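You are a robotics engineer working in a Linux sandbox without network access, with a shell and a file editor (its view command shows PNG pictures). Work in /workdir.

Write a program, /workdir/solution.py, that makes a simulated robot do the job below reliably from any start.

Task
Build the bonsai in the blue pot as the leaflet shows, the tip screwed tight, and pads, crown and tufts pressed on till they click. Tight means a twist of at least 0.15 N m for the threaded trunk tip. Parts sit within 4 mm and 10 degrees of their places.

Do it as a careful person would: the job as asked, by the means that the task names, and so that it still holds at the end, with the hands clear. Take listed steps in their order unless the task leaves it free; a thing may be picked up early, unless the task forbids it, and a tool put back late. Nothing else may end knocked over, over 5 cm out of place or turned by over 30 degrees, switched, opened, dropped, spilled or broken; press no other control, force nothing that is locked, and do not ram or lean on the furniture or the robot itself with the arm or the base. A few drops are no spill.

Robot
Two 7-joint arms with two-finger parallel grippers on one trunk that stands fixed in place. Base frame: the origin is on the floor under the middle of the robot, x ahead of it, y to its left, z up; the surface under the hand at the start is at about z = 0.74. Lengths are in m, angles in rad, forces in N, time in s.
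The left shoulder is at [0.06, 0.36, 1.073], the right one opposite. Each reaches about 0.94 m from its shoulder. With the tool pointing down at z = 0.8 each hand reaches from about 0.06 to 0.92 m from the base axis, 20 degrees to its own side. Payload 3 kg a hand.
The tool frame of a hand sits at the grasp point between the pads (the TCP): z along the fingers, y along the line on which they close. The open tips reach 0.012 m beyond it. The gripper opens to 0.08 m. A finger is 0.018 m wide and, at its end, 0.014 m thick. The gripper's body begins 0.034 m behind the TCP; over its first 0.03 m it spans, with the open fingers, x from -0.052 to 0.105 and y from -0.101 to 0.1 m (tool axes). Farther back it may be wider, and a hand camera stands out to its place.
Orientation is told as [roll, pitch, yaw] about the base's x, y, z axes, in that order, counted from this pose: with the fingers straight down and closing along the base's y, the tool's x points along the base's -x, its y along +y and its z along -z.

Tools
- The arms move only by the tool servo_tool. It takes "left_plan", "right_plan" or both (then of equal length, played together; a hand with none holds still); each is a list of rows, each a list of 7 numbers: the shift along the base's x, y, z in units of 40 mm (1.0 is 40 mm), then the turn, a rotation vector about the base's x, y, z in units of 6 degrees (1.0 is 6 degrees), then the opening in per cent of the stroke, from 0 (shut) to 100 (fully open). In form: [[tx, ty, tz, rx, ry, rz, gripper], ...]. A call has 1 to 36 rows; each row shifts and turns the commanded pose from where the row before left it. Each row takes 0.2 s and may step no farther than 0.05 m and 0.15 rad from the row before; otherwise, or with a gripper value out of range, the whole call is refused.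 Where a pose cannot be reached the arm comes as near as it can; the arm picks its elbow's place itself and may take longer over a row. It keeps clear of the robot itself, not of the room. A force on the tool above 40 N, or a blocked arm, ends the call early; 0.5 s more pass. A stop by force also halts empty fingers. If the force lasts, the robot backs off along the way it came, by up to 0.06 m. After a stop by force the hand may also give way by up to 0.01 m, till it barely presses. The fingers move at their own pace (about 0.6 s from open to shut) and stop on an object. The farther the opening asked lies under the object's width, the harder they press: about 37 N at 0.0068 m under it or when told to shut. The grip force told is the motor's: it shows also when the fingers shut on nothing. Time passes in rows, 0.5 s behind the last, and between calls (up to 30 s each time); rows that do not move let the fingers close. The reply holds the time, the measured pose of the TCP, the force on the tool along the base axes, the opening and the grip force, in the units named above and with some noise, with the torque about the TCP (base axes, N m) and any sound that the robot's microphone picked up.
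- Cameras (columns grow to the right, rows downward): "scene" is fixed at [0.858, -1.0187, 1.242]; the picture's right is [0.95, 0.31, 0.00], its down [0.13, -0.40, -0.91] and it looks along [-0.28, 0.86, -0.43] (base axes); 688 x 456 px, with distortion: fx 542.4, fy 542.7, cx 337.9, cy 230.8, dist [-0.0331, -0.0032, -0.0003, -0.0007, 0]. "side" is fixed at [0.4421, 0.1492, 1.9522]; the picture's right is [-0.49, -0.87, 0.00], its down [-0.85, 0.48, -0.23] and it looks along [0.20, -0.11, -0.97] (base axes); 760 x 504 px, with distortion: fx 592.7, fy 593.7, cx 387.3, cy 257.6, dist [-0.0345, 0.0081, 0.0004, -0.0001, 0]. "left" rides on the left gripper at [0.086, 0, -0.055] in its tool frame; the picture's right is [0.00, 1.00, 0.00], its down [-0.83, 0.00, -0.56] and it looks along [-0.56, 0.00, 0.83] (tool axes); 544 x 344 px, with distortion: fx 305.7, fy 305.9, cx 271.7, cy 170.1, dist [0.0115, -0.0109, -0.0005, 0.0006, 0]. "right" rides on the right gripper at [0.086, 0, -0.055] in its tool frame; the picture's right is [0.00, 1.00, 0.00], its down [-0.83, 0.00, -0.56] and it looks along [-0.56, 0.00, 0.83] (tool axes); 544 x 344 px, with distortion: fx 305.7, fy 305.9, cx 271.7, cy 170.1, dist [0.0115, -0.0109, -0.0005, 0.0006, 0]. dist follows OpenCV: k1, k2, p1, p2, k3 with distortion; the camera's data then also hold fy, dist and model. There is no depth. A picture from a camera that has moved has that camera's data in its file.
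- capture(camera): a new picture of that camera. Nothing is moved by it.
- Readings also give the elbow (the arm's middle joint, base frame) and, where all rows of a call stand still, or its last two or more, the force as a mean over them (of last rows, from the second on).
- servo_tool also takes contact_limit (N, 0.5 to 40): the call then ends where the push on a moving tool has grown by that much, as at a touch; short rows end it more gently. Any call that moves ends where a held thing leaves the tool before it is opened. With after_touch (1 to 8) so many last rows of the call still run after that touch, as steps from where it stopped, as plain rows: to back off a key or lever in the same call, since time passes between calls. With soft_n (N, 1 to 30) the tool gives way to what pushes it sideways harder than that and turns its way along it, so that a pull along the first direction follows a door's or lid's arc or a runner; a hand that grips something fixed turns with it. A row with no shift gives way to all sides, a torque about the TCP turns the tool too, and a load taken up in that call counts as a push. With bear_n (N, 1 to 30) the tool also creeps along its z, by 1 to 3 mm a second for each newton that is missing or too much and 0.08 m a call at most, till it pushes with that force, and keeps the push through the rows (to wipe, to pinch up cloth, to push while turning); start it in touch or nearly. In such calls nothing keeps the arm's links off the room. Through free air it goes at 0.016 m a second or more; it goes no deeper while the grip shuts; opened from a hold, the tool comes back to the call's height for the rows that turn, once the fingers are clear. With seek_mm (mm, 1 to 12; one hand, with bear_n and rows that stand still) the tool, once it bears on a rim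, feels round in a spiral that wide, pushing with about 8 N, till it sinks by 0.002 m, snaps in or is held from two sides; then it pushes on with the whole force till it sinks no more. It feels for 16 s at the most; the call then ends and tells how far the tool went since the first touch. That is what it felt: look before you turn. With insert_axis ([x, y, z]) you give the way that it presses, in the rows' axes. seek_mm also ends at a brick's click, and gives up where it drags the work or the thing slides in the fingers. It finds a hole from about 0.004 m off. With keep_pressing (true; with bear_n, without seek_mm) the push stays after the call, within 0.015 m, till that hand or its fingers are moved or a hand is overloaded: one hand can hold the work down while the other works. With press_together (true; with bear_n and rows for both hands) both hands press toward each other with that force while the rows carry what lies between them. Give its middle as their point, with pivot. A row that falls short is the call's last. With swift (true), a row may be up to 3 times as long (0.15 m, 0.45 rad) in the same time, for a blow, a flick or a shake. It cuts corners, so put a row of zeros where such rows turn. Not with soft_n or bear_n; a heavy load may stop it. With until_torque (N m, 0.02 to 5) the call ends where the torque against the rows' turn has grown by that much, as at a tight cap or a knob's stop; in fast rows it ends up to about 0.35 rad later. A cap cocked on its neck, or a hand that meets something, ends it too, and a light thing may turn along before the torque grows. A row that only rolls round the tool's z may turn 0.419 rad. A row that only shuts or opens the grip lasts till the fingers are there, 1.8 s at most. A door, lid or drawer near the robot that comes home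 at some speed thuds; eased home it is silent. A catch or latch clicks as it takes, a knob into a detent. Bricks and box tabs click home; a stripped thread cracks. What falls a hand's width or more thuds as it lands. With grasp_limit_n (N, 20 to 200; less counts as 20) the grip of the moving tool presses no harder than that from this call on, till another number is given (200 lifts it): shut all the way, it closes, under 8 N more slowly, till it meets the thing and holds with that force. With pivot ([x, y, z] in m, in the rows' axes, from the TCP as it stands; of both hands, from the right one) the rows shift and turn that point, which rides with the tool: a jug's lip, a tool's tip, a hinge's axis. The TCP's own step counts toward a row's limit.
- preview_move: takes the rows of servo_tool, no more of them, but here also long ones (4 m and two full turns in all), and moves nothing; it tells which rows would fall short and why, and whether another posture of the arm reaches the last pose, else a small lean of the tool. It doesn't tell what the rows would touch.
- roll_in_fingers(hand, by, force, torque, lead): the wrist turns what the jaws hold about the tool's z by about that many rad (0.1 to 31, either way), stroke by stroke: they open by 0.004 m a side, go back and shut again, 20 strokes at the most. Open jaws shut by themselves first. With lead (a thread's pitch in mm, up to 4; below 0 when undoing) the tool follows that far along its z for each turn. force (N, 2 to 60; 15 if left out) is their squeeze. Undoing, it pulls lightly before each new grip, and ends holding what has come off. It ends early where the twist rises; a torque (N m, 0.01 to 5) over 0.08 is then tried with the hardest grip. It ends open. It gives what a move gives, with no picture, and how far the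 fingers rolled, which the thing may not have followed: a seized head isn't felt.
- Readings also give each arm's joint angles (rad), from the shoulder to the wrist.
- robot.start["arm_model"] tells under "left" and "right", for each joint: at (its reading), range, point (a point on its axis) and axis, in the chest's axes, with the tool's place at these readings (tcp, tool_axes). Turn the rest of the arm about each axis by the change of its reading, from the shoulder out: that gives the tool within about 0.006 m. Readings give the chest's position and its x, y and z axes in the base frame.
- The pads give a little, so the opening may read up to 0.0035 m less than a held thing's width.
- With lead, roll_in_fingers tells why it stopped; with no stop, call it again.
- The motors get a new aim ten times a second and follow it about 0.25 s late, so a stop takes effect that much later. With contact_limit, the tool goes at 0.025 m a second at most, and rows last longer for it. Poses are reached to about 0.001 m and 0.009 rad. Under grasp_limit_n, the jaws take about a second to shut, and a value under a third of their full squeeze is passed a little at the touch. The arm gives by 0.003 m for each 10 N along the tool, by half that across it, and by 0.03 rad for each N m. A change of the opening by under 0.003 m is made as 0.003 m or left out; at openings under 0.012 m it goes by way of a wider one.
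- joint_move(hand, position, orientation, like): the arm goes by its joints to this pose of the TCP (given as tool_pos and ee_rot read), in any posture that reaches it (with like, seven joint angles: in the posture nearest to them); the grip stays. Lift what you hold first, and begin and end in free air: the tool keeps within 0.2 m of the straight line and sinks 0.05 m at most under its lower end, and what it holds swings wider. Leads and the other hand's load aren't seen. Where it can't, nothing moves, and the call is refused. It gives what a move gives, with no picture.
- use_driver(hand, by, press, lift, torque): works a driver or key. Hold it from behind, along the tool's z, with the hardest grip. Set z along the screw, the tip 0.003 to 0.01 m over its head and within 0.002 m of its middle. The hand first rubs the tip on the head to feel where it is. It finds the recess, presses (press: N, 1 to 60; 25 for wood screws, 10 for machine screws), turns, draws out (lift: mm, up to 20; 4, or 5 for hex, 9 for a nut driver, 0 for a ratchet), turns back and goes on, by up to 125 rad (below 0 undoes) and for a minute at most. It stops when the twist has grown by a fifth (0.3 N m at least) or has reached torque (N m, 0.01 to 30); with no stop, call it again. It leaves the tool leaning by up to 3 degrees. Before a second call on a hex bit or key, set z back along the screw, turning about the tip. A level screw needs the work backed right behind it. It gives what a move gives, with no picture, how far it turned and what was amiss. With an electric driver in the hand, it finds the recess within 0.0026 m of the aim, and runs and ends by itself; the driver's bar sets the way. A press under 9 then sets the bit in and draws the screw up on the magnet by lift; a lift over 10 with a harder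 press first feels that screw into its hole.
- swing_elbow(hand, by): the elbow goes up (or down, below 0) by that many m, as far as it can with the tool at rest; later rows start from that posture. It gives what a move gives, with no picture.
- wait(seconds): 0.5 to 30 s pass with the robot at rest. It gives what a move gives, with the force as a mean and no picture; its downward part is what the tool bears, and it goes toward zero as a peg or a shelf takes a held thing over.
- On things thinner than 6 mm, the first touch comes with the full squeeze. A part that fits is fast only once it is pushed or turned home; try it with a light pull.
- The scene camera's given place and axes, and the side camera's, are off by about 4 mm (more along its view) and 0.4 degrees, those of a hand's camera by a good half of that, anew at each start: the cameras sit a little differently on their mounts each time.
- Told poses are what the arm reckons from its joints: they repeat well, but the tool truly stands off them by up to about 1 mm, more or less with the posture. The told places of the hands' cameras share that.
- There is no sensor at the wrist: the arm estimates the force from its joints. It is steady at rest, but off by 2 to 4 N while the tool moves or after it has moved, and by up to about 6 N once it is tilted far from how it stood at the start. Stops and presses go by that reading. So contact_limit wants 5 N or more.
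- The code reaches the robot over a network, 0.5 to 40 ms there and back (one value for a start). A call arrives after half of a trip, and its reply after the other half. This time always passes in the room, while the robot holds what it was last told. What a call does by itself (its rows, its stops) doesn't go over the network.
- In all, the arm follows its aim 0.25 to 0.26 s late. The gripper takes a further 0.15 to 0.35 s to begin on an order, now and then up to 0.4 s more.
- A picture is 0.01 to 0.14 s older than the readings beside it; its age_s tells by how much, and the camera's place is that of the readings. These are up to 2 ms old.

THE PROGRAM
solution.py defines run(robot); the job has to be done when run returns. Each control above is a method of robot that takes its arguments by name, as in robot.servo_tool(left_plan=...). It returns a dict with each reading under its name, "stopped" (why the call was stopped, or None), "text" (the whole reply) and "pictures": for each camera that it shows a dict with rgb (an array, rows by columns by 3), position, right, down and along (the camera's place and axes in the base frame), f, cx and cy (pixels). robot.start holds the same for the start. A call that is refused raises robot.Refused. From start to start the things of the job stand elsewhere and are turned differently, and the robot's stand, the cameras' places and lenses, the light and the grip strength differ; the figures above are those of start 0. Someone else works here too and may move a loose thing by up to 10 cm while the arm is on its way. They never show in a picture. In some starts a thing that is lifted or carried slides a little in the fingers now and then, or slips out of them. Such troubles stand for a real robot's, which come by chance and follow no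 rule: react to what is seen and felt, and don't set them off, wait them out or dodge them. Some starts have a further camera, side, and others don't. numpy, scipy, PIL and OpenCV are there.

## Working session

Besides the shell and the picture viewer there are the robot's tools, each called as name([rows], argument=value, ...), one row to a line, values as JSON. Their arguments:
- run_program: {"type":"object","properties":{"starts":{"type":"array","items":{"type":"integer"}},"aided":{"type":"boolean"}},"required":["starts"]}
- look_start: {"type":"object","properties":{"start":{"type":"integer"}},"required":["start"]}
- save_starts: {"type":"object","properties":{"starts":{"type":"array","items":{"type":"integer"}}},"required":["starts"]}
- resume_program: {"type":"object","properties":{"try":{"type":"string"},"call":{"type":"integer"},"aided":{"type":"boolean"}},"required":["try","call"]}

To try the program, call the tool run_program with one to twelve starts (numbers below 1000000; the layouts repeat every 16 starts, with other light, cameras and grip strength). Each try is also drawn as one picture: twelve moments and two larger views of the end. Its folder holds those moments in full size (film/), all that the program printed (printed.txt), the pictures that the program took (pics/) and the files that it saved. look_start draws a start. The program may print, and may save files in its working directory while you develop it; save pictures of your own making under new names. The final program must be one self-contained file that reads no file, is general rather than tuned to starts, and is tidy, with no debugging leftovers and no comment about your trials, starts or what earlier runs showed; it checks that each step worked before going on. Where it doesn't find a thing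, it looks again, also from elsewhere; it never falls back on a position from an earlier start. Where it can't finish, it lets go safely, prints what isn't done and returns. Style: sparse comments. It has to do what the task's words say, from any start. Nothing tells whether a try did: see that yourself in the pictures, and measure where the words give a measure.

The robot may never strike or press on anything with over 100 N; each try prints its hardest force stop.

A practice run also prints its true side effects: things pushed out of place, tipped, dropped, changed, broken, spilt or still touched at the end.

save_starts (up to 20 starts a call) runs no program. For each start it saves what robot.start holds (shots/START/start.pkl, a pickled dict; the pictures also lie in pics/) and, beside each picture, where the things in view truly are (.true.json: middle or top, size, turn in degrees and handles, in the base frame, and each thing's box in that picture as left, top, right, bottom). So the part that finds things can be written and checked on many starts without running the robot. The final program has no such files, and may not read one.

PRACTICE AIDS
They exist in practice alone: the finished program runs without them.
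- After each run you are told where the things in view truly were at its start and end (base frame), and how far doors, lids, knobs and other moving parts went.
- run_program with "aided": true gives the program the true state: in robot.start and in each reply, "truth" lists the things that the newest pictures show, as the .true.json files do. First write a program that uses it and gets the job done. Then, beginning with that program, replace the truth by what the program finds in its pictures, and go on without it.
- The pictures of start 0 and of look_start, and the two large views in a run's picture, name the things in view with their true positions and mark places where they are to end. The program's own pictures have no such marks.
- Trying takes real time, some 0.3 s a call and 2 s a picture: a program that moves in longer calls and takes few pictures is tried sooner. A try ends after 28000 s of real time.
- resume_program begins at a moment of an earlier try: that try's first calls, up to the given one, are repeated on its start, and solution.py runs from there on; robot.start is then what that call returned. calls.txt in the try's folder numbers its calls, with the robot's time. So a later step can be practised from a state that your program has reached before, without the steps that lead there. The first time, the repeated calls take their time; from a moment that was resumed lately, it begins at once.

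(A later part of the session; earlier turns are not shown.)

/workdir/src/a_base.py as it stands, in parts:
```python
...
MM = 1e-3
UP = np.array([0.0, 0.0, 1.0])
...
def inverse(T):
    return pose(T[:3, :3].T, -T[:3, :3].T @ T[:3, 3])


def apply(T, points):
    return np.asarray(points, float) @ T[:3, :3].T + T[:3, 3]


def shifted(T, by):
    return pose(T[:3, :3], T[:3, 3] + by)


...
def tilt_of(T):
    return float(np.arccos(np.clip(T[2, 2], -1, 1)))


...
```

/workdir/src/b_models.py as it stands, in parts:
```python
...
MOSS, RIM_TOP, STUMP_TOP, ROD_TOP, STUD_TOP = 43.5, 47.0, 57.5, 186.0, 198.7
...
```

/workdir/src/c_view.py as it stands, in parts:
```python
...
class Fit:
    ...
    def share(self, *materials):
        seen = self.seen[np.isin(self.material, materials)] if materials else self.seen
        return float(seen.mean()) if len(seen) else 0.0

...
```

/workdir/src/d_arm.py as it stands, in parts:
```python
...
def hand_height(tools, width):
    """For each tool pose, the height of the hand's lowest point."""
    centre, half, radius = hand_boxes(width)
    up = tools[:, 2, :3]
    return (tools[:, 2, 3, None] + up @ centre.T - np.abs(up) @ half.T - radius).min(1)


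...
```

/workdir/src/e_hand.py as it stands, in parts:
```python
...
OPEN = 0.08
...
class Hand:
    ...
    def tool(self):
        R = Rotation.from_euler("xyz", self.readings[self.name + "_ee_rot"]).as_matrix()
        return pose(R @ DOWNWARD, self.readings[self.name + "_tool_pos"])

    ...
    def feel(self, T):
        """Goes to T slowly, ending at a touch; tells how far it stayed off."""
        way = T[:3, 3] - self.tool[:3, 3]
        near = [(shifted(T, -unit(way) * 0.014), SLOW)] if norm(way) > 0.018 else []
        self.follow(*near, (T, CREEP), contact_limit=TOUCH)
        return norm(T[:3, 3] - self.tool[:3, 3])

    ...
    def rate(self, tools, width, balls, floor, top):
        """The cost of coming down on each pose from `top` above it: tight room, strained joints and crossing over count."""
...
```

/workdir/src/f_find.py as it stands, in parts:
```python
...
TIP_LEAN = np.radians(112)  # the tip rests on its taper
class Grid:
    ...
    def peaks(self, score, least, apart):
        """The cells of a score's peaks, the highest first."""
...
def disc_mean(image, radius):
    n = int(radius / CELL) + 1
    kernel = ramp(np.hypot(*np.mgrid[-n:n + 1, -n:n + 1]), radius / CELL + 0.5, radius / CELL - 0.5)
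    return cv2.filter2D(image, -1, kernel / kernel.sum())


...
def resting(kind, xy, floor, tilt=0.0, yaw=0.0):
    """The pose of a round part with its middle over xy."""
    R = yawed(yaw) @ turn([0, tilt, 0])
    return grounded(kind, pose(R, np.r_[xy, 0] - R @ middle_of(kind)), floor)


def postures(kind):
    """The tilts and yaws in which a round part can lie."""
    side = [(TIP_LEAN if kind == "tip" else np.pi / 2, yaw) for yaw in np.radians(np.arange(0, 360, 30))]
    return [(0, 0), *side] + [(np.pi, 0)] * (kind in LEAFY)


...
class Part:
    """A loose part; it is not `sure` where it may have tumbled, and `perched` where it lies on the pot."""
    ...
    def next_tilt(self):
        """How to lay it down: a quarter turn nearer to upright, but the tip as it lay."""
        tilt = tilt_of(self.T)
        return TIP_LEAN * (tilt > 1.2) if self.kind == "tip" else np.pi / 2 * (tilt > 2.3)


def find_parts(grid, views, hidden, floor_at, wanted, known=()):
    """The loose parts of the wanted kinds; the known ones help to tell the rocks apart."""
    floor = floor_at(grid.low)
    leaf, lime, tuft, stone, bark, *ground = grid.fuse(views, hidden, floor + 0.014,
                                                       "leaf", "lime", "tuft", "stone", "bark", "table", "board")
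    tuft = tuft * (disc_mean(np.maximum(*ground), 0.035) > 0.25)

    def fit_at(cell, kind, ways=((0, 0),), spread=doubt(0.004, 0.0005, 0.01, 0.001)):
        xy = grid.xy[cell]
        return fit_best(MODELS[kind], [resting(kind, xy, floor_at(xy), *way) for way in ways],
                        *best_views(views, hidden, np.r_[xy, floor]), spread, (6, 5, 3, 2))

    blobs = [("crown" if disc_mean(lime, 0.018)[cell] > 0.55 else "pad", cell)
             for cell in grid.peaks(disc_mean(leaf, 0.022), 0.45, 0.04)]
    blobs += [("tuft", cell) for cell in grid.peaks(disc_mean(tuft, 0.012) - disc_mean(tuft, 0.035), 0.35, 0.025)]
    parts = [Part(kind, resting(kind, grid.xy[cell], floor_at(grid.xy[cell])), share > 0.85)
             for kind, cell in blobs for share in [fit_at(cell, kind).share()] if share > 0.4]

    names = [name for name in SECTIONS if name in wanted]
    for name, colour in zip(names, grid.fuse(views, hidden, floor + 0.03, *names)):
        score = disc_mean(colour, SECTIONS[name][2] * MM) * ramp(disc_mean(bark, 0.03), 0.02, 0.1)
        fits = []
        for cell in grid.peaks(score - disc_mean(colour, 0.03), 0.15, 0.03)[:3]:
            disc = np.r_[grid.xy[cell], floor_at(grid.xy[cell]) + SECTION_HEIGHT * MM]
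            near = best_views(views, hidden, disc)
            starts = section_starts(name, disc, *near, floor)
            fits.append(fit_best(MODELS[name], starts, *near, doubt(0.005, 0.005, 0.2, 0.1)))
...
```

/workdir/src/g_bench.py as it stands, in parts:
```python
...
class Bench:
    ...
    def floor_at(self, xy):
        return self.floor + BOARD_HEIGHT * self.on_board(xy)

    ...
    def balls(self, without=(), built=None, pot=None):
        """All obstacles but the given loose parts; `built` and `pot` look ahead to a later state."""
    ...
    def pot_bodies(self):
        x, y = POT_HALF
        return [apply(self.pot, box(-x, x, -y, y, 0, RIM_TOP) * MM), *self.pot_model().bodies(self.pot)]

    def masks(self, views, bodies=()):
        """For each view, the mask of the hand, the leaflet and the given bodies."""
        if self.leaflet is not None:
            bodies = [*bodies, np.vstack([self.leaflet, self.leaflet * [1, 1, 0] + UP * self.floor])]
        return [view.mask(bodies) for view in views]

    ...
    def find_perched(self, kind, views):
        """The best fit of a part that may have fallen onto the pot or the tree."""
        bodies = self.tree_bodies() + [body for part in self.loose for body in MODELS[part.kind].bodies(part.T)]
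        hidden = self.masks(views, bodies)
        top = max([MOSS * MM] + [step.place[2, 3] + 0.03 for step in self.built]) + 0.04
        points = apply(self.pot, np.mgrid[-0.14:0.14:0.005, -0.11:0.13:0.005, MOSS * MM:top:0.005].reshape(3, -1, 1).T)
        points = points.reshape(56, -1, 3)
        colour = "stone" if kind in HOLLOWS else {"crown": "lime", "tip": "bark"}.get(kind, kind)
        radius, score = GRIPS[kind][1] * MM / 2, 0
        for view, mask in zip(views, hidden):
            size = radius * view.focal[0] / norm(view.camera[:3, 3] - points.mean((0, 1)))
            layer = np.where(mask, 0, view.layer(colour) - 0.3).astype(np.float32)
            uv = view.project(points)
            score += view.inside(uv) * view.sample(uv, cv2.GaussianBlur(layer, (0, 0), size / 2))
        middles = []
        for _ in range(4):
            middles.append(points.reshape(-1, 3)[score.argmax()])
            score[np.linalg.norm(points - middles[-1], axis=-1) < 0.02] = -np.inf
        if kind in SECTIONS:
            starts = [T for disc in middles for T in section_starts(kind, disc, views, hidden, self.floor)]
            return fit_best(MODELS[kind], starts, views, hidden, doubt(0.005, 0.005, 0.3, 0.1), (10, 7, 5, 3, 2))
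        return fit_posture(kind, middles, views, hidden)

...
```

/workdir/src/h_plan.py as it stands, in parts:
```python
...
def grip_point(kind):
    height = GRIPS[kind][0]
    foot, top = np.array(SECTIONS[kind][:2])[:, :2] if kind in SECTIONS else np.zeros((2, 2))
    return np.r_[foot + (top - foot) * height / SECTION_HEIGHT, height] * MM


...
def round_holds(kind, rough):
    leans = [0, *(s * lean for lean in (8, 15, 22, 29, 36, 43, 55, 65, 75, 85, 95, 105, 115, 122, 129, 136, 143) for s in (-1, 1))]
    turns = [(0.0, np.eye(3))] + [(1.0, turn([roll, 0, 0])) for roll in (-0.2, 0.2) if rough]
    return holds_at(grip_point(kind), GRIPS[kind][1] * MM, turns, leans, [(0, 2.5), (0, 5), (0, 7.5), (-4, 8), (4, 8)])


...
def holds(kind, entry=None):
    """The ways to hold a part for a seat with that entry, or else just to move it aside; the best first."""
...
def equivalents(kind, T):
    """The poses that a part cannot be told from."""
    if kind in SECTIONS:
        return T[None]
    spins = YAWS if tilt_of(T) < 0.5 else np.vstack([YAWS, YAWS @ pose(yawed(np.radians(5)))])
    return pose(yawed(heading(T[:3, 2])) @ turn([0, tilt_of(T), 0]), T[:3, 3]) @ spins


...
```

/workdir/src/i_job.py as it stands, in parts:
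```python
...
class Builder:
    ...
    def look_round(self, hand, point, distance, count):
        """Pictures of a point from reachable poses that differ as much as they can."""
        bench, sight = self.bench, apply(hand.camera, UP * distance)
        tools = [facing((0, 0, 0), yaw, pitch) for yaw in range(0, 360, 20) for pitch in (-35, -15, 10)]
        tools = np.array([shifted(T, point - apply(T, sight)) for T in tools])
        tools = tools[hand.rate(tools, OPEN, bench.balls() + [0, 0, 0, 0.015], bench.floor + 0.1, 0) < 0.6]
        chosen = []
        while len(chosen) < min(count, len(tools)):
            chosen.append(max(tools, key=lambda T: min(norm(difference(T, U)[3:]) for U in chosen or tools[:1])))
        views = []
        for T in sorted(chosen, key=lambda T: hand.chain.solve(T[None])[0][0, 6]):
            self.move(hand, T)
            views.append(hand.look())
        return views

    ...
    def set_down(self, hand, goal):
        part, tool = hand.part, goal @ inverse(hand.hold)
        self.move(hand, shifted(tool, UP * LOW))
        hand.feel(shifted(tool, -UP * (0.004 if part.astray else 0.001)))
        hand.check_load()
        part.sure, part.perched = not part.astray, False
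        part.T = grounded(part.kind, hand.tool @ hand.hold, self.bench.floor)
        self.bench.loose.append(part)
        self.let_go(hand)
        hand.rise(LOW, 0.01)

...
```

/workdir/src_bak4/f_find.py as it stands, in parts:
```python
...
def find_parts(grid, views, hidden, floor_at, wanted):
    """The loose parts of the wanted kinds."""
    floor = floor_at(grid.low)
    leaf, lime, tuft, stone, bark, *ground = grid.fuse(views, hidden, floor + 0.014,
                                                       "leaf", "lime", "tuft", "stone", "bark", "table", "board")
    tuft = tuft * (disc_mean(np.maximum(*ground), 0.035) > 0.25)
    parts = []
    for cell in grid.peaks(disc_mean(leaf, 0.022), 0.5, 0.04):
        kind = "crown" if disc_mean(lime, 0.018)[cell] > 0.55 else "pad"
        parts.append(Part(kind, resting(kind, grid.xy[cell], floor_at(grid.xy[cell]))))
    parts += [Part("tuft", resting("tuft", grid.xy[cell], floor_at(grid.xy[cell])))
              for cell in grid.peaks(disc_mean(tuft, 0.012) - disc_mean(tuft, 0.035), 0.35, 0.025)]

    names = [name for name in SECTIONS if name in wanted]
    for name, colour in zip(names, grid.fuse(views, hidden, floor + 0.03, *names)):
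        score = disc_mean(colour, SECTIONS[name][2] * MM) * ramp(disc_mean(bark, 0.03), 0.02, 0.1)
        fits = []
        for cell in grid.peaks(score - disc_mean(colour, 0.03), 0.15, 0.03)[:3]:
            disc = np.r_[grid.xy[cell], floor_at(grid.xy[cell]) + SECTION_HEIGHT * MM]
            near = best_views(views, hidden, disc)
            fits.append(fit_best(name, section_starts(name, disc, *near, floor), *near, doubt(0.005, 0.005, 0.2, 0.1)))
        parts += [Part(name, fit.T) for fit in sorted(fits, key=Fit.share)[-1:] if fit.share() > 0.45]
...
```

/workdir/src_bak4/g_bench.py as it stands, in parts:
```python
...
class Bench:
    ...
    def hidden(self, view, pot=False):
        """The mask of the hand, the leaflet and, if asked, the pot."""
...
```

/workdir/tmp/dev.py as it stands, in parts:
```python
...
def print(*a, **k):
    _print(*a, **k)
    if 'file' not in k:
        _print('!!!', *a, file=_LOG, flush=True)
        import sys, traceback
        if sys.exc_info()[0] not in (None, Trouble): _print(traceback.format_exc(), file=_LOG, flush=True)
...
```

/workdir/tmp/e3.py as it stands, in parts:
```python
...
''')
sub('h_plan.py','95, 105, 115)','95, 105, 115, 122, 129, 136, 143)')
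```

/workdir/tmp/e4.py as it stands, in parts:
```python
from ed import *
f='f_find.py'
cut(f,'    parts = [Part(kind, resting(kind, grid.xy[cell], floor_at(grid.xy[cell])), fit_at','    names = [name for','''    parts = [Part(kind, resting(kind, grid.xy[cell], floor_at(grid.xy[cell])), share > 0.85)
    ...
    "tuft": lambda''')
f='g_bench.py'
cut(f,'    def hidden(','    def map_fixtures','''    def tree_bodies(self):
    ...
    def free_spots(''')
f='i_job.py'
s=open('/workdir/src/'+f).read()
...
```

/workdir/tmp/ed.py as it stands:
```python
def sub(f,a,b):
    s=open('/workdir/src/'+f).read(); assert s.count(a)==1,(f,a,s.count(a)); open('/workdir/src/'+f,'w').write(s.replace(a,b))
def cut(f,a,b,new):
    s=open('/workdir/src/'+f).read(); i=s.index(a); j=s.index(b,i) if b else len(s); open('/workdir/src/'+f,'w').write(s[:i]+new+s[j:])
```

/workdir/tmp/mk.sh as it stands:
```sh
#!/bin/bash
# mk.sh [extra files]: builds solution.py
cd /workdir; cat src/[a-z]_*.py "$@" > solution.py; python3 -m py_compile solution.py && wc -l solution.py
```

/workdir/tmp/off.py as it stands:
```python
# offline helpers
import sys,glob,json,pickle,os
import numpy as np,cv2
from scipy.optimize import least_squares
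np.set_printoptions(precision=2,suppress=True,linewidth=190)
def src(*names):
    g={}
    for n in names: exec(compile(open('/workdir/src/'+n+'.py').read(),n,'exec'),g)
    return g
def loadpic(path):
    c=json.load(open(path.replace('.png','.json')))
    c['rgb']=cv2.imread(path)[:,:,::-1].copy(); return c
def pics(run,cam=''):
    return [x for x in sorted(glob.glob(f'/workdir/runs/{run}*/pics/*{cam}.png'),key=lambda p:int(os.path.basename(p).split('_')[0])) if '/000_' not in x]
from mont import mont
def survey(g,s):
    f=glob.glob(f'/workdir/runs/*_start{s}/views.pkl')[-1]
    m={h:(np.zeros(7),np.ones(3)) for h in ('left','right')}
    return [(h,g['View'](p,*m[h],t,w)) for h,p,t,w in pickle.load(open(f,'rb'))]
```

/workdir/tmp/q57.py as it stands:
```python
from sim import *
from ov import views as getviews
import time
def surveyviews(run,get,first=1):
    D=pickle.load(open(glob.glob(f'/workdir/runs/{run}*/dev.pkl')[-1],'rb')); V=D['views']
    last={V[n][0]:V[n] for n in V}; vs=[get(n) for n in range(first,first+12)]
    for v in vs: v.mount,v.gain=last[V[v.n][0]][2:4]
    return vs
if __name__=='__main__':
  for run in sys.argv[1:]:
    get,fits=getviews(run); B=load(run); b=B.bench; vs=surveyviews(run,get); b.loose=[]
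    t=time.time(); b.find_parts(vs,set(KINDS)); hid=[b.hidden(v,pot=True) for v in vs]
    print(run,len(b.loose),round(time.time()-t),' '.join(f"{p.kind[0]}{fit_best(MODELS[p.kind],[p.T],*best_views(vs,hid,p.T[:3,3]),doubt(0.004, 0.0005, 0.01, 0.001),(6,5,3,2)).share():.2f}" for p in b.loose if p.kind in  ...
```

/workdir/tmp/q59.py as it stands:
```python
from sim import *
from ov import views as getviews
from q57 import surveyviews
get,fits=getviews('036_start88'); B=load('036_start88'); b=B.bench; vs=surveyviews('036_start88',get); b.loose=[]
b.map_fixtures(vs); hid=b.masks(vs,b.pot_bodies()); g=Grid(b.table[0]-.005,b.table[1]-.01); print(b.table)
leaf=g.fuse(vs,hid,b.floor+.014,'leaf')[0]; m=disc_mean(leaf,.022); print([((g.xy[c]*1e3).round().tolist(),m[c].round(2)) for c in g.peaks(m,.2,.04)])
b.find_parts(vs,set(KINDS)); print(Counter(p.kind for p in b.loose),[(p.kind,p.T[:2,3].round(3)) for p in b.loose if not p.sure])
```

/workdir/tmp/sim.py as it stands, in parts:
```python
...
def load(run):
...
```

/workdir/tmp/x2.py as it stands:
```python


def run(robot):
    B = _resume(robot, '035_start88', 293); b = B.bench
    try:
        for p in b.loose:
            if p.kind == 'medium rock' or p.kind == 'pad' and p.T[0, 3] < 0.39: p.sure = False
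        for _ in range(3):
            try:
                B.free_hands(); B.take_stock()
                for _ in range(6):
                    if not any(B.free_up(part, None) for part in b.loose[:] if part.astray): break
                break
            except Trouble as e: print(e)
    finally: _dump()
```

View /workdir/tmp/a.png

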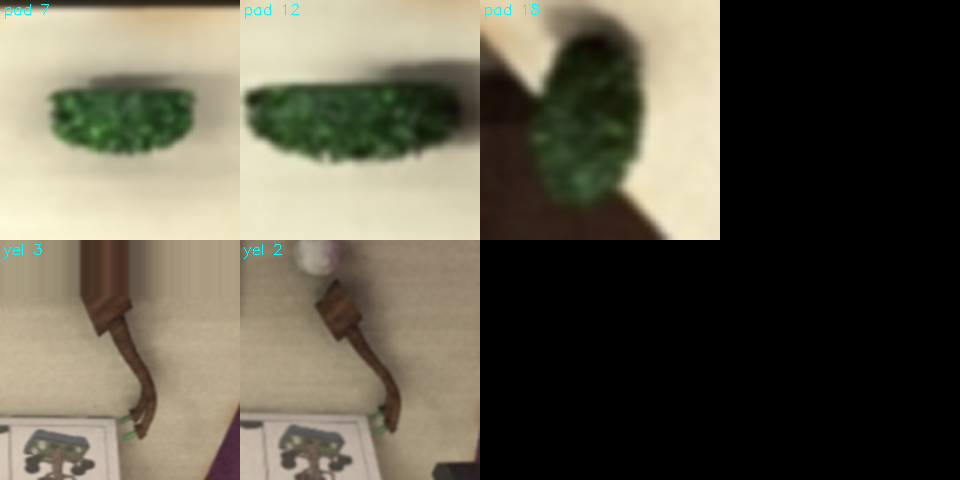

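```bash
cd /workdir/tmp && python3 - <<'E'
from ed import *
cut('f_find.py','    parts = [Part(kind, resting(kind, grid.xy[cell], floor_at(grid.xy[cell])), share','    names = [name for','''    parts = [Part(kind, resting(kind, grid.xy[cell], floor_at(grid.xy[cell])), fit_at(cell, kind).share() > 0.85)
             for kind, cell in blobs]
    parts = [part for part, (kind, cell) in zip(parts, blobs) if part.sure or fit_at(cell, kind, postures(kind)).share() > 0.55]

''')
sub('f_find.py','grid.peaks(disc_mean(leaf, 0.022), 0.45, 0.04)','grid.peaks(disc_mean(leaf, 0.022), 0.4, 0.04)')
cut('g_bench.py','        points = apply(self.pot, np.mgrid','        colour = "stone"','''        cells = np.mgrid[-0.14:0.14:0.005, -0.11:0.13:0.005, MOSS * MM:top:0.005]
        points = apply(self.pot, cells.reshape(3, cells.shape[1], -1).T)
''')
E
python3 q59.py | tail -1; python3 q57.py 034_start87 034_start88 | cut -c1-200; ./mk.sh tmp/dev.py tmp/x2.py
```

```text
Counter({'pad': 8, 'tuft': 2, 'crown': 1, 'red': 1, 'blue': 1, 'white': 1, 'orange': 1, 'tip': 1, 'medium rock': 1, 'small rock': 1, 'large rock': 1}) [('pad', array([ 0.36, -0.38]))]
2298 solution.pyTraceback (most recent call last):
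  File "/workdir/tmp/q57.py", line 12, in <module>
    t=time.time(); b.find_parts(vs,set(KINDS)); hid=[b.hidden(v,pot=True) for v in vs]
                                                     ^^^^^^^^
AttributeError: 'Bench' object has no attribute 'hidden'
```

resume_program(try="035_start88", call=293)

```text
start 88: the program ran to its end; ended at 725 s after 76 calls; force stops 0; side effects: none; picture: runs/037_start88/film.png
truly, at the start (base frame, m): glazed pot middle [0.591, -0.021, 0.839], turned -82.0 degrees; large rock middle [0.406, -0.022, 0.76], turned -90.0 degrees; medium rock middle [0.35, 0.11, 0.755], turned -67.0 degrees; small rock middle [0.775, -0.316, 0.753], turned 42.0 degrees; thickest trunk section middle [0.383, 0.336, 0.761], turned 146.0 degrees; thick trunk section middle [0.403, 0.527, 0.755], turned 119.0 degrees; medium trunk section middle [0.491, 0.195, 0.767], turned 62.0 degrees; thin trunk section middle [0.549, 0.401, 0.768], turned 116.0 degrees; thinnest trunk section middle [0.712, -0.021, 0.759], turned 96.0 degrees; blossom tuft middle [0.443, 0.098, 0.75], turned -75.0 degrees; blossom tuft middle [0.381, -0.11, 0.75], turned 72.0 degrees; foliage pad middle [0.47, -0.278, 0.75], turned -78.0 degrees; foliage pad middle [0.489, -0.453, 0.75], turned 149.0 degrees; foliage pad middle [0.407, -0.359, 0.75], turned 90.0 degrees; foliage pad middle [0.489, -0.204, 0.75], turned -93.0 degrees; foliage pad middle [0.448, -0.117, 0.75], turned -150.0 degrees
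truly, at the end (base frame, m): glazed pot middle [0.591, -0.021, 0.839], turned -82.0 degrees; large rock middle [0.594, 0.506, 0.76], turned 27.0 degrees; medium rock middle [0.578, -0.278, 0.753], turned 176.0 degrees; small rock middle [0.382, 0.101, 0.753], turned 143.0 degrees; thickest trunk section middle [0.383, 0.336, 0.761], turned 146.0 degrees; thick trunk section middle [0.679, 0.542, 0.769], turned 34.0 degrees; medium trunk section middle [0.491, 0.195, 0.767], turned 62.0 degrees; thin trunk section middle [0.559, 0.33, 0.768], turned 114.0 degrees; thinnest trunk section middle [0.388, 0.034, 0.759], turned 0.0 degrees; blossom tuft middle [0.443, 0.098, 0.75], turned -75.0 degrees; blossom tuft middle [0.519, 0.52, 0.75], turned 72.0 degrees; foliage pad middle [0.47, -0.278, 0.75], turned -78.0 degrees; foliage pad middle [0.685, -0.455, 0.75], turned 179.0 degrees; foliage pad middle [0.365, -0.381, 0.765], turned 90.0 degrees; foliage pad middle [0.489, -0.204, 0.75], turned -93.0 degrees; foliage pad middle [0.448, -0.117, 0.75], turned -150.0 degrees
```

```bash
cd /workdir && grep -v "elbow\| part \[\|loose" runs/037_start88/log.txt | cut -c1-230 | head -40; cd tmp; cat > q60.py <<'E'
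from sim import *
# which holds allow lying -> upright (and inverted -> wheel) on a bare table
B=load('034_start88'); b=B.bench; h=B.hands[1]; b.loose=[]; fl=b.floor; balls=np.array([[9,9,9,0.]])
for kind,t0,t1 in [('pad',90,0),('pad',180,90),('crown',90,0),('crown',180,90),('tuft',90,0),('tuft',180,90),('large rock',90,0),('medium rock',90,0),('small rock',90,0)]:
    out=[]
    for hold in holds(kind):
        r=[]
        for t in (t0,t1):
            T=equivalents(kind,resting(kind,(.55,-.3),fl,np.radians(t)))
            r.append(hand_height(T@inverse(hold.T),hold.width+.009).max()-fl)
        out.append((round(min(r)*1e3,1),round(np.degrees(np.arctan2(-hold.T[0,2],-hold.T[2,2]))),(apply(hold.T,grip_point(kind))*1e3).round()[[0,2]].tolist(),(np.array(r)*1e3).round(1).tolist()))
    print(kind,t0,sorted(out,reverse=True)[:2])
E
python3 q60.py
```

```text
[656|10|c342]    pot [13, 14, 15, 16, 17, 18, 19, 20] [0.1 0.3 0.5]mm [0. 0. 0.]deg share 0.87 n6089 last 0.95 n738
[656|14|c342] inspect pad [ 365.  -382.5  740.4] z[0.0, 0.0, 1.0] h0.0 False True 20
[685|15|c352] inspect medium rock [ 574.8 -263.8  755.1] z[0.17, -0.98, -0.05] h99.1 False True 23
[685|17|c352] perched yellow [13, 14, 15, 16, 17, 18, 19, 20] [704.4 150.1 786.1] z[-0.14, -0.59, 0.79] h-172.2 0.11 n853
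[685|17|c352] pot [591.2 -21.  740.4] z[0.0, 0.0, 1.0] h-82.0 mounts [array([-2.5, -0.3,  2.9, -3.2,  4.5,  3. , -0.2]), array([-0.6,  0.8,  8.4, -0.1,  1.8,  0.4,  1.3])]
[685|17|c352] >> move_aside ('medium rock', array([ 574.8, -263.8]))
[685|29|c352] >> move_aside ('small rock', array([ 593.2, -334.7]))
[685|29|c352] plan small rock right cost 0.18 lean -0 w 22 at [0.  0.  2.5] drop 0 from [ 593.2 -334.7  755.8] z[-0.0, -0.0, -1.0] h125.5 to [385.  100.  755.9] z[0.0, 0.0, -1.0] h180.0
[709|29|c363]    held [26] [-0.3 -0.2 -1. ]mm [-0.   0.2  0. ]deg share 0.97 n29 last 0.97 n29
[711|29|c364]   took small rock w 0.02 grip 44.9
[725|30|c369] >> move_aside ('medium rock', array([ 574.8, -263.8]))
pad 90 [(np.float64(1.3), 29, [4.0, 8.0], [1.3, 2.8]), (np.float64(0.5), 29, [0.0, 8.0], [4.5, 0.5])]
pad 180 [(np.float64(3.9), 129, [0.0, 8.0], [4.7, 3.9]), (np.float64(1.9), 129, [4.0, 8.0], [1.9, 6.8])]
crown 90 [(np.float64(4.4), 29, [4.0, 8.0], [4.4, 4.8]), (np.float64(2.5), 29, [0.0, 8.0], [7.6, 2.5])]
crown 180 [(np.float64(8.0), 129, [4.0, 8.0], [8.0, 9.9]), (np.float64(7.0), 129, [0.0, 8.0], [10.8, 7.0])]
tuft 90 [(np.float64(-1.5), -55, [-4.0, 8.0], [-1.5, -1.3]), (np.float64(-3.5), 29, [-4.0, 8.0], [-3.5, -1.0])]
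tuft 180 [(np.float64(-1.6), 122, [-4.0, 8.0], [-1.6, 3.6]), (np.float64(-2.7), -143, [4.0, 8.0], [-2.7, -0.1])]
large rock 90 [(np.float64(3.2), 36, [0.0, 8.0], [4.1, 3.2]), (np.float64(3.0), -55, [0.0, 8.0], [3.0, 5.1])]
medium rock 90 [(np.float64(-0.2), -55, [0.0, 8.0], [-0.2, 1.1]), (np.float64(-0.8), 36, [0.0, 8.0], [0.9, -0.8])]
small rock 90 [(np.float64(-2.8), 36, [0.0, 8.0], [-1.8, -2.8]), (np.float64(-2.9), -55, [0.0, 7.0], [-2.9, -0.9])]
```

```bash
cd /workdir/tmp && python3 - <<'E'
from ed import *
cut('f_find.py','    parts = [Part(kind, resting(kind, grid.xy[cell], floor_at(grid.xy[cell])), fit_at','    names = [name for','''    parts = []
    for kind, cell in blobs:
        if fit_at(cell, kind).share() > 0.85:
            parts.append(Part(kind, resting(kind, grid.xy[cell], floor_at(grid.xy[cell]))))
        elif (fit := fit_at(cell, kind, postures(kind))).share() > 0.55:
            parts.append(Part(kind, fit.T, sure=False))

''')
cut('f_find.py','''        """How to lay it down''','def find_parts(','''        """How to lay it down: the tip as it lay, a tumbled part so that it rocks onto its foot or first its side."""
        tilt = tilt_of(self.T)
        if self.kind == "tip":
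            return TIP_LEAN * (tilt > 1.2)
        return 0.0 if tilt < 0.8 else np.radians(20 if tilt < 2.1 else 103)


''')
sub('i_job.py','''        tools = tools[hand.rate(tools, OPEN, bench.balls() + [0, 0, 0, 0.015], bench.floor + 0.1, 0) < 0.6]
        chosen = []
''','''        costs = hand.rate(tools, OPEN, bench.balls() + [0, 0, 0, 0.015], bench.floor + 0.08, 0)
        tools, chosen = tools[costs < max(0.6, np.sort(costs)[2 * count])], []
''')
sub('h_plan.py','(8, 15, 22, 29, 36, 43, 55, 65, 75, 85, 95, 105, 115, 122, 129, 136, 143)','(8, 15, 22, 29, 36, 43, 49, 55, *range(65, 146, 10), 130, 140)')
s=open('q60.py').read().replace(",90,0)",",90,20)").replace(",180,90)",",180,103)"); open('q60.py','w').write(s)
s=open('q57.py').read().replace("[b.hidden(v,pot=True) for v in vs]","b.masks(vs,b.pot_bodies())"); open('q57.py','w').write(s)
E
python3 q60.py | sed 's/np.float64//g'; python3 q57.py 034_start87 034_start88 | cut -c1-200
```

```text
pad 90 [((10.3), 36, [4.0, 8.0], [10.4, 10.3]), ((9.8), 43, [4.0, 8.0], [13.3, 9.8])]
pad 180 [((8.2), 135, [-4.0, 8.0], [8.2, 14.8]), ((8.1), 130, [-4.0, 8.0], [8.1, 15.6])]
crown 90 [((12.8), 36, [4.0, 8.0], [13.5, 12.8]), ((12.4), 43, [4.0, 8.0], [16.4, 12.4])]
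crown 180 [((14.3), 135, [-4.0, 8.0], [14.3, 18.6]), ((14.2), 130, [-4.0, 8.0], [14.2, 19.5])]
tuft 90 [((4.8), -65, [-4.0, 8.0], [4.8, 5.0]), ((4.3), -65, [-4.0, 8.0], [4.8, 4.3])]
tuft 180 [((4.4), 130, [-4.0, 8.0], [5.6, 4.4]), ((3.6), 135, [-4.0, 8.0], [5.7, 3.6])]
large rock 90 [((10.6), -65, [4.0, 8.0], [10.8, 10.6]), ((10.1), 49, [-4.0, 8.0], [10.1, 12.9])]
medium rock 90 [((6.9), 49, [-4.0, 8.0], [6.9, 8.2]), ((6.9), 49, [-4.0, 8.0], [6.9, 7.0])]
small rock 90 [((4.2), 49, [-4.0, 8.0], [4.2, 5.3]), ((4.2), 49, [-4.0, 8.0], [4.2, 4.2])]
034_start87 20 4 c0.96 p0.97 p0.99 p1.00 p1.00 p0.99 p1.00 p1.00 p0.99 t0.99 t1.00 [100]
034_start88 20 3 c0.99 p0.99 p0.96 p0.98 p1.00 p1.00 p1.00 p1.00 p0.99 t1.00 t0.94 [113]
```

```bash
cd /workdir/tmp && ./mk.sh tmp/dev.py tmp/x2.py
```

```text
2303 solution.py
```

resume_program(try="035_start88", call=293)

```text
start 88: the program ran to its end; ended at 1014 s after 231 calls; force stops 1, the hardest at 40 N; side effects: none; picture: runs/038_start88/film.png
truly, at the start (base frame, m): glazed pot middle [0.591, -0.021, 0.839], turned -82.0 degrees; large rock middle [0.406, -0.022, 0.76], turned -90.0 degrees; medium rock middle [0.35, 0.11, 0.755], turned -67.0 degrees; small rock middle [0.775, -0.316, 0.753], turned 42.0 degrees; thickest trunk section middle [0.383, 0.336, 0.761], turned 146.0 degrees; thick trunk section middle [0.403, 0.527, 0.755], turned 119.0 degrees; medium trunk section middle [0.491, 0.195, 0.767], turned 62.0 degrees; thin trunk section middle [0.549, 0.401, 0.768], turned 116.0 degrees; thinnest trunk section middle [0.712, -0.021, 0.759], turned 96.0 degrees; blossom tuft middle [0.443, 0.098, 0.75], turned -75.0 degrees; blossom tuft middle [0.381, -0.11, 0.75], turned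 72.0 degrees; foliage pad middle [0.47, -0.278, 0.75], turned -78.0 degrees; foliage pad middle [0.489, -0.453, 0.75], turned 149.0 degrees; foliage pad middle [0.407, -0.359, 0.75], turned 90.0 degrees; foliage pad middle [0.489, -0.204, 0.75], turned -93.0 degrees; foliage pad middle [0.448, -0.117, 0.75], turned -150.0 degrees
truly, at the end (base frame, m): glazed pot middle [0.591, -0.021, 0.839], turned -82.0 degrees; large rock middle [0.594, 0.506, 0.76], turned 27.0 degrees; medium rock middle [0.401, -0.196, 0.755], turned -101.0 degrees; small rock middle [0.593, -0.334, 0.753], turned 87.0 degrees; thickest trunk section middle [0.383, 0.336, 0.761], turned 146.0 degrees; thick trunk section middle [0.679, 0.542, 0.769], turned 34.0 degrees; medium trunk section middle [0.491, 0.195, 0.767], turned 62.0 degrees; thin trunk section middle [0.559, 0.33, 0.768], turned 114.0 degrees; thinnest trunk section middle [0.388, 0.034, 0.759], turned 0.0 degrees; blossom tuft middle [0.443, 0.098, 0.75], turned -75.0 degrees; blossom tuft middle [0.519, 0.52, 0.75], turned 72.0 degrees; foliage pad middle [0.47, -0.278, 0.75], turned -78.0 degrees; foliage pad middle [0.685, -0.455, 0.75], turned 179.0 degrees; foliage pad middle [0.842, -0.091, 0.75], turned 89.0 degrees; foliage pad middle [0.489, -0.204, 0.75], turned -93.0 degrees; foliage pad middle [0.448, -0.117, 0.75], turned -150.0 degrees
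```

```bash
cd /workdir && grep -v "elbow\| pot \[\|loose\|perched yellow" runs/038_start88/log.txt | cut -c1-210 | head -50
```

```text
[682|15|c352]     travel right [-0.1  0.2  0.4]mm [ 0.3  0.  -0. ]deg ik [-0.41, -0.13, -0.02, 2.87, 0.89, 0.79, 0.55] real [0.39, -0.2, -0.86, 2.89, 0.72, 0.7, 0.66]
[682|15|c353] inspect pad [ 353.6 -380.9  765.8] z[1.0, 0.02, -0.03] h168.4 False True 23
[704|16|c363] inspect medium rock [ 576.8 -263.7  754.6] z[0.06, -1.0, -0.03] h104.9 False True 26
[704|18|c363] >> move_aside ('pad', array([ 353.6, -380.9]))
[704|18|c363] plan pad right cost 0.52 lean 36 w 52 at [0.  0.  2.5] drop 0 from [ 364.7 -381.   766.9] z[-0.83, 0.09, -0.55] h-164.8 to [837.1 -93.8 758.4] z[0.24, 0.14, -0.96] h-150.0
[710|18|c365]    part [27] [-0.   0.4  0.3]mm [ 0.1  0.6 -0.8]deg share 1.00 n87 last 1.00 n87
[712|18|c367]    part [27, 28] [-0.1 -0.1  0. ]mm [ 0.1  0.2 -0.4]deg share 0.97 n194 last 0.95 n107
[720|18|c373]   took pad w 0.0486 grip 44.9
[730|18|c377]     right stopped: stopped in row 1 (right hand): the force on the tool passed its limit at 40 N (the readings are from after the stop); the commanded pose is now the me | heard None F [0.7, 0.3, 
[849|32|c436] inspect pad [841.6 -92.  740.4] z[0.0, 0.0, 1.0] h0.0 True True 51
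[859|32|c440]     travel right [ 0.1  0.1 -0. ]mm [-0.1 -0.  -0.2]deg ik [-0.09, 0.26, 0.17, 2.38, -2.48, 0.13, -0.62] real [0.8, 0.38, -0.58, 2.73, -0.06, -0.5, -2.77]
[874|33|c450] inspect medium rock [ 576.4 -263.6  755.3] z[0.08, -1.0, -0.04] h103.0 False True 54
[874|34|c450] >> move_aside ('medium rock', array([ 576.4, -263.6]))
[874|35|c450] plan medium rock right cost 0.96 lean -75 w 28 at [0.  0.  2.5] drop 0 from [ 577.6 -279.3  757.1] z[-0.02, 0.3, -0.96] h-85.7 to [ 400.  -203.1  760. ] z[-0.0, -0.82, -0.57] h-90.0
[882|35|c452]    part [55] [-0.1  0.2 -0.6]mm [0.2 0.  1.1]deg share 0.81 n79 last 0.81 n79
[885|35|c455]    part [55, 56] [-0.4  0.1 -0.3]mm [-0.9 -0.2  1.9]deg share 0.88 n177 last 0.95 n98
[890|35|c460]    held [57] [ 1.4  0.3 -0.4]mm [ 0.  -0.2  0. ]deg share 1.00 n43 last 1.00 n43
[892|35|c461]   took medium rock w 0.0268 grip 44.7
[1014|49|c524] inspect medium rock [ 399.  -195.8  740.4] z[0.0, 0.0, 1.0] h0.0 True True 80
```

```bash
cd /workdir && grep "c37[3-9]\]" runs/038_start88/log.txt | cut -c1-400; sed -n 373,380p runs/038_start88/calls.txt; ls runs/038_start88/
```

```text
[720|18|c373]   took pad w 0.0486 grip 44.9
[730|18|c377]     right stopped: stopped in row 1 (right hand): the force on the tool passed its limit at 40 N (the readings are from after the stop); the commanded pose is now the me | heard None F [0.7, 0.3, 1.8] w 0.0565 z 0.7547 []
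373 720.1 s servo_tool
374 725.6 s servo_tool
375 726.8 s servo_tool
376 730.3 s servo_tool
377 731.4 s servo_tool
378 732.9 s servo_tool
379 738.8 s servo_tool
380 739.8 s swing_elbow
bench.pkl
calls.txt
dev.pkl
film
film.png
log.txt
pics
printed.txt
solution.py
```

```bash
cd /workdir/tmp && python3 - <<'E'
from ed import *
sub('i_job.py','''        hand.feel(shifted(tool, -UP * (0.004 if part.astray else 0.001)))
''','''        spare = hand_height(tool[None], hand.width)[0] - self.bench.floor - 0.001
        hand.feel(shifted(tool, -UP * min(0.004 if part.astray else 0.001, spare)))
''')
E
./mk.sh tmp/dev.py; cat > sum.sh <<'E'
#!/bin/bash
# sum.sh run-number: one line per try + troubles
for d in /workdir/runs/$1_*; do echo "$(basename $d): $(tail -1 $d/calls.txt | cut -d' ' -f1-3) | $(grep -h '^!!!' $d/log.txt | cut -c5-70 | uniq -c | sed 's/^ *1 //; s/^ *//' | tr '\n' ';')"; done
E
chmod +x sum.sh
```

```text
2289 solution.py
```

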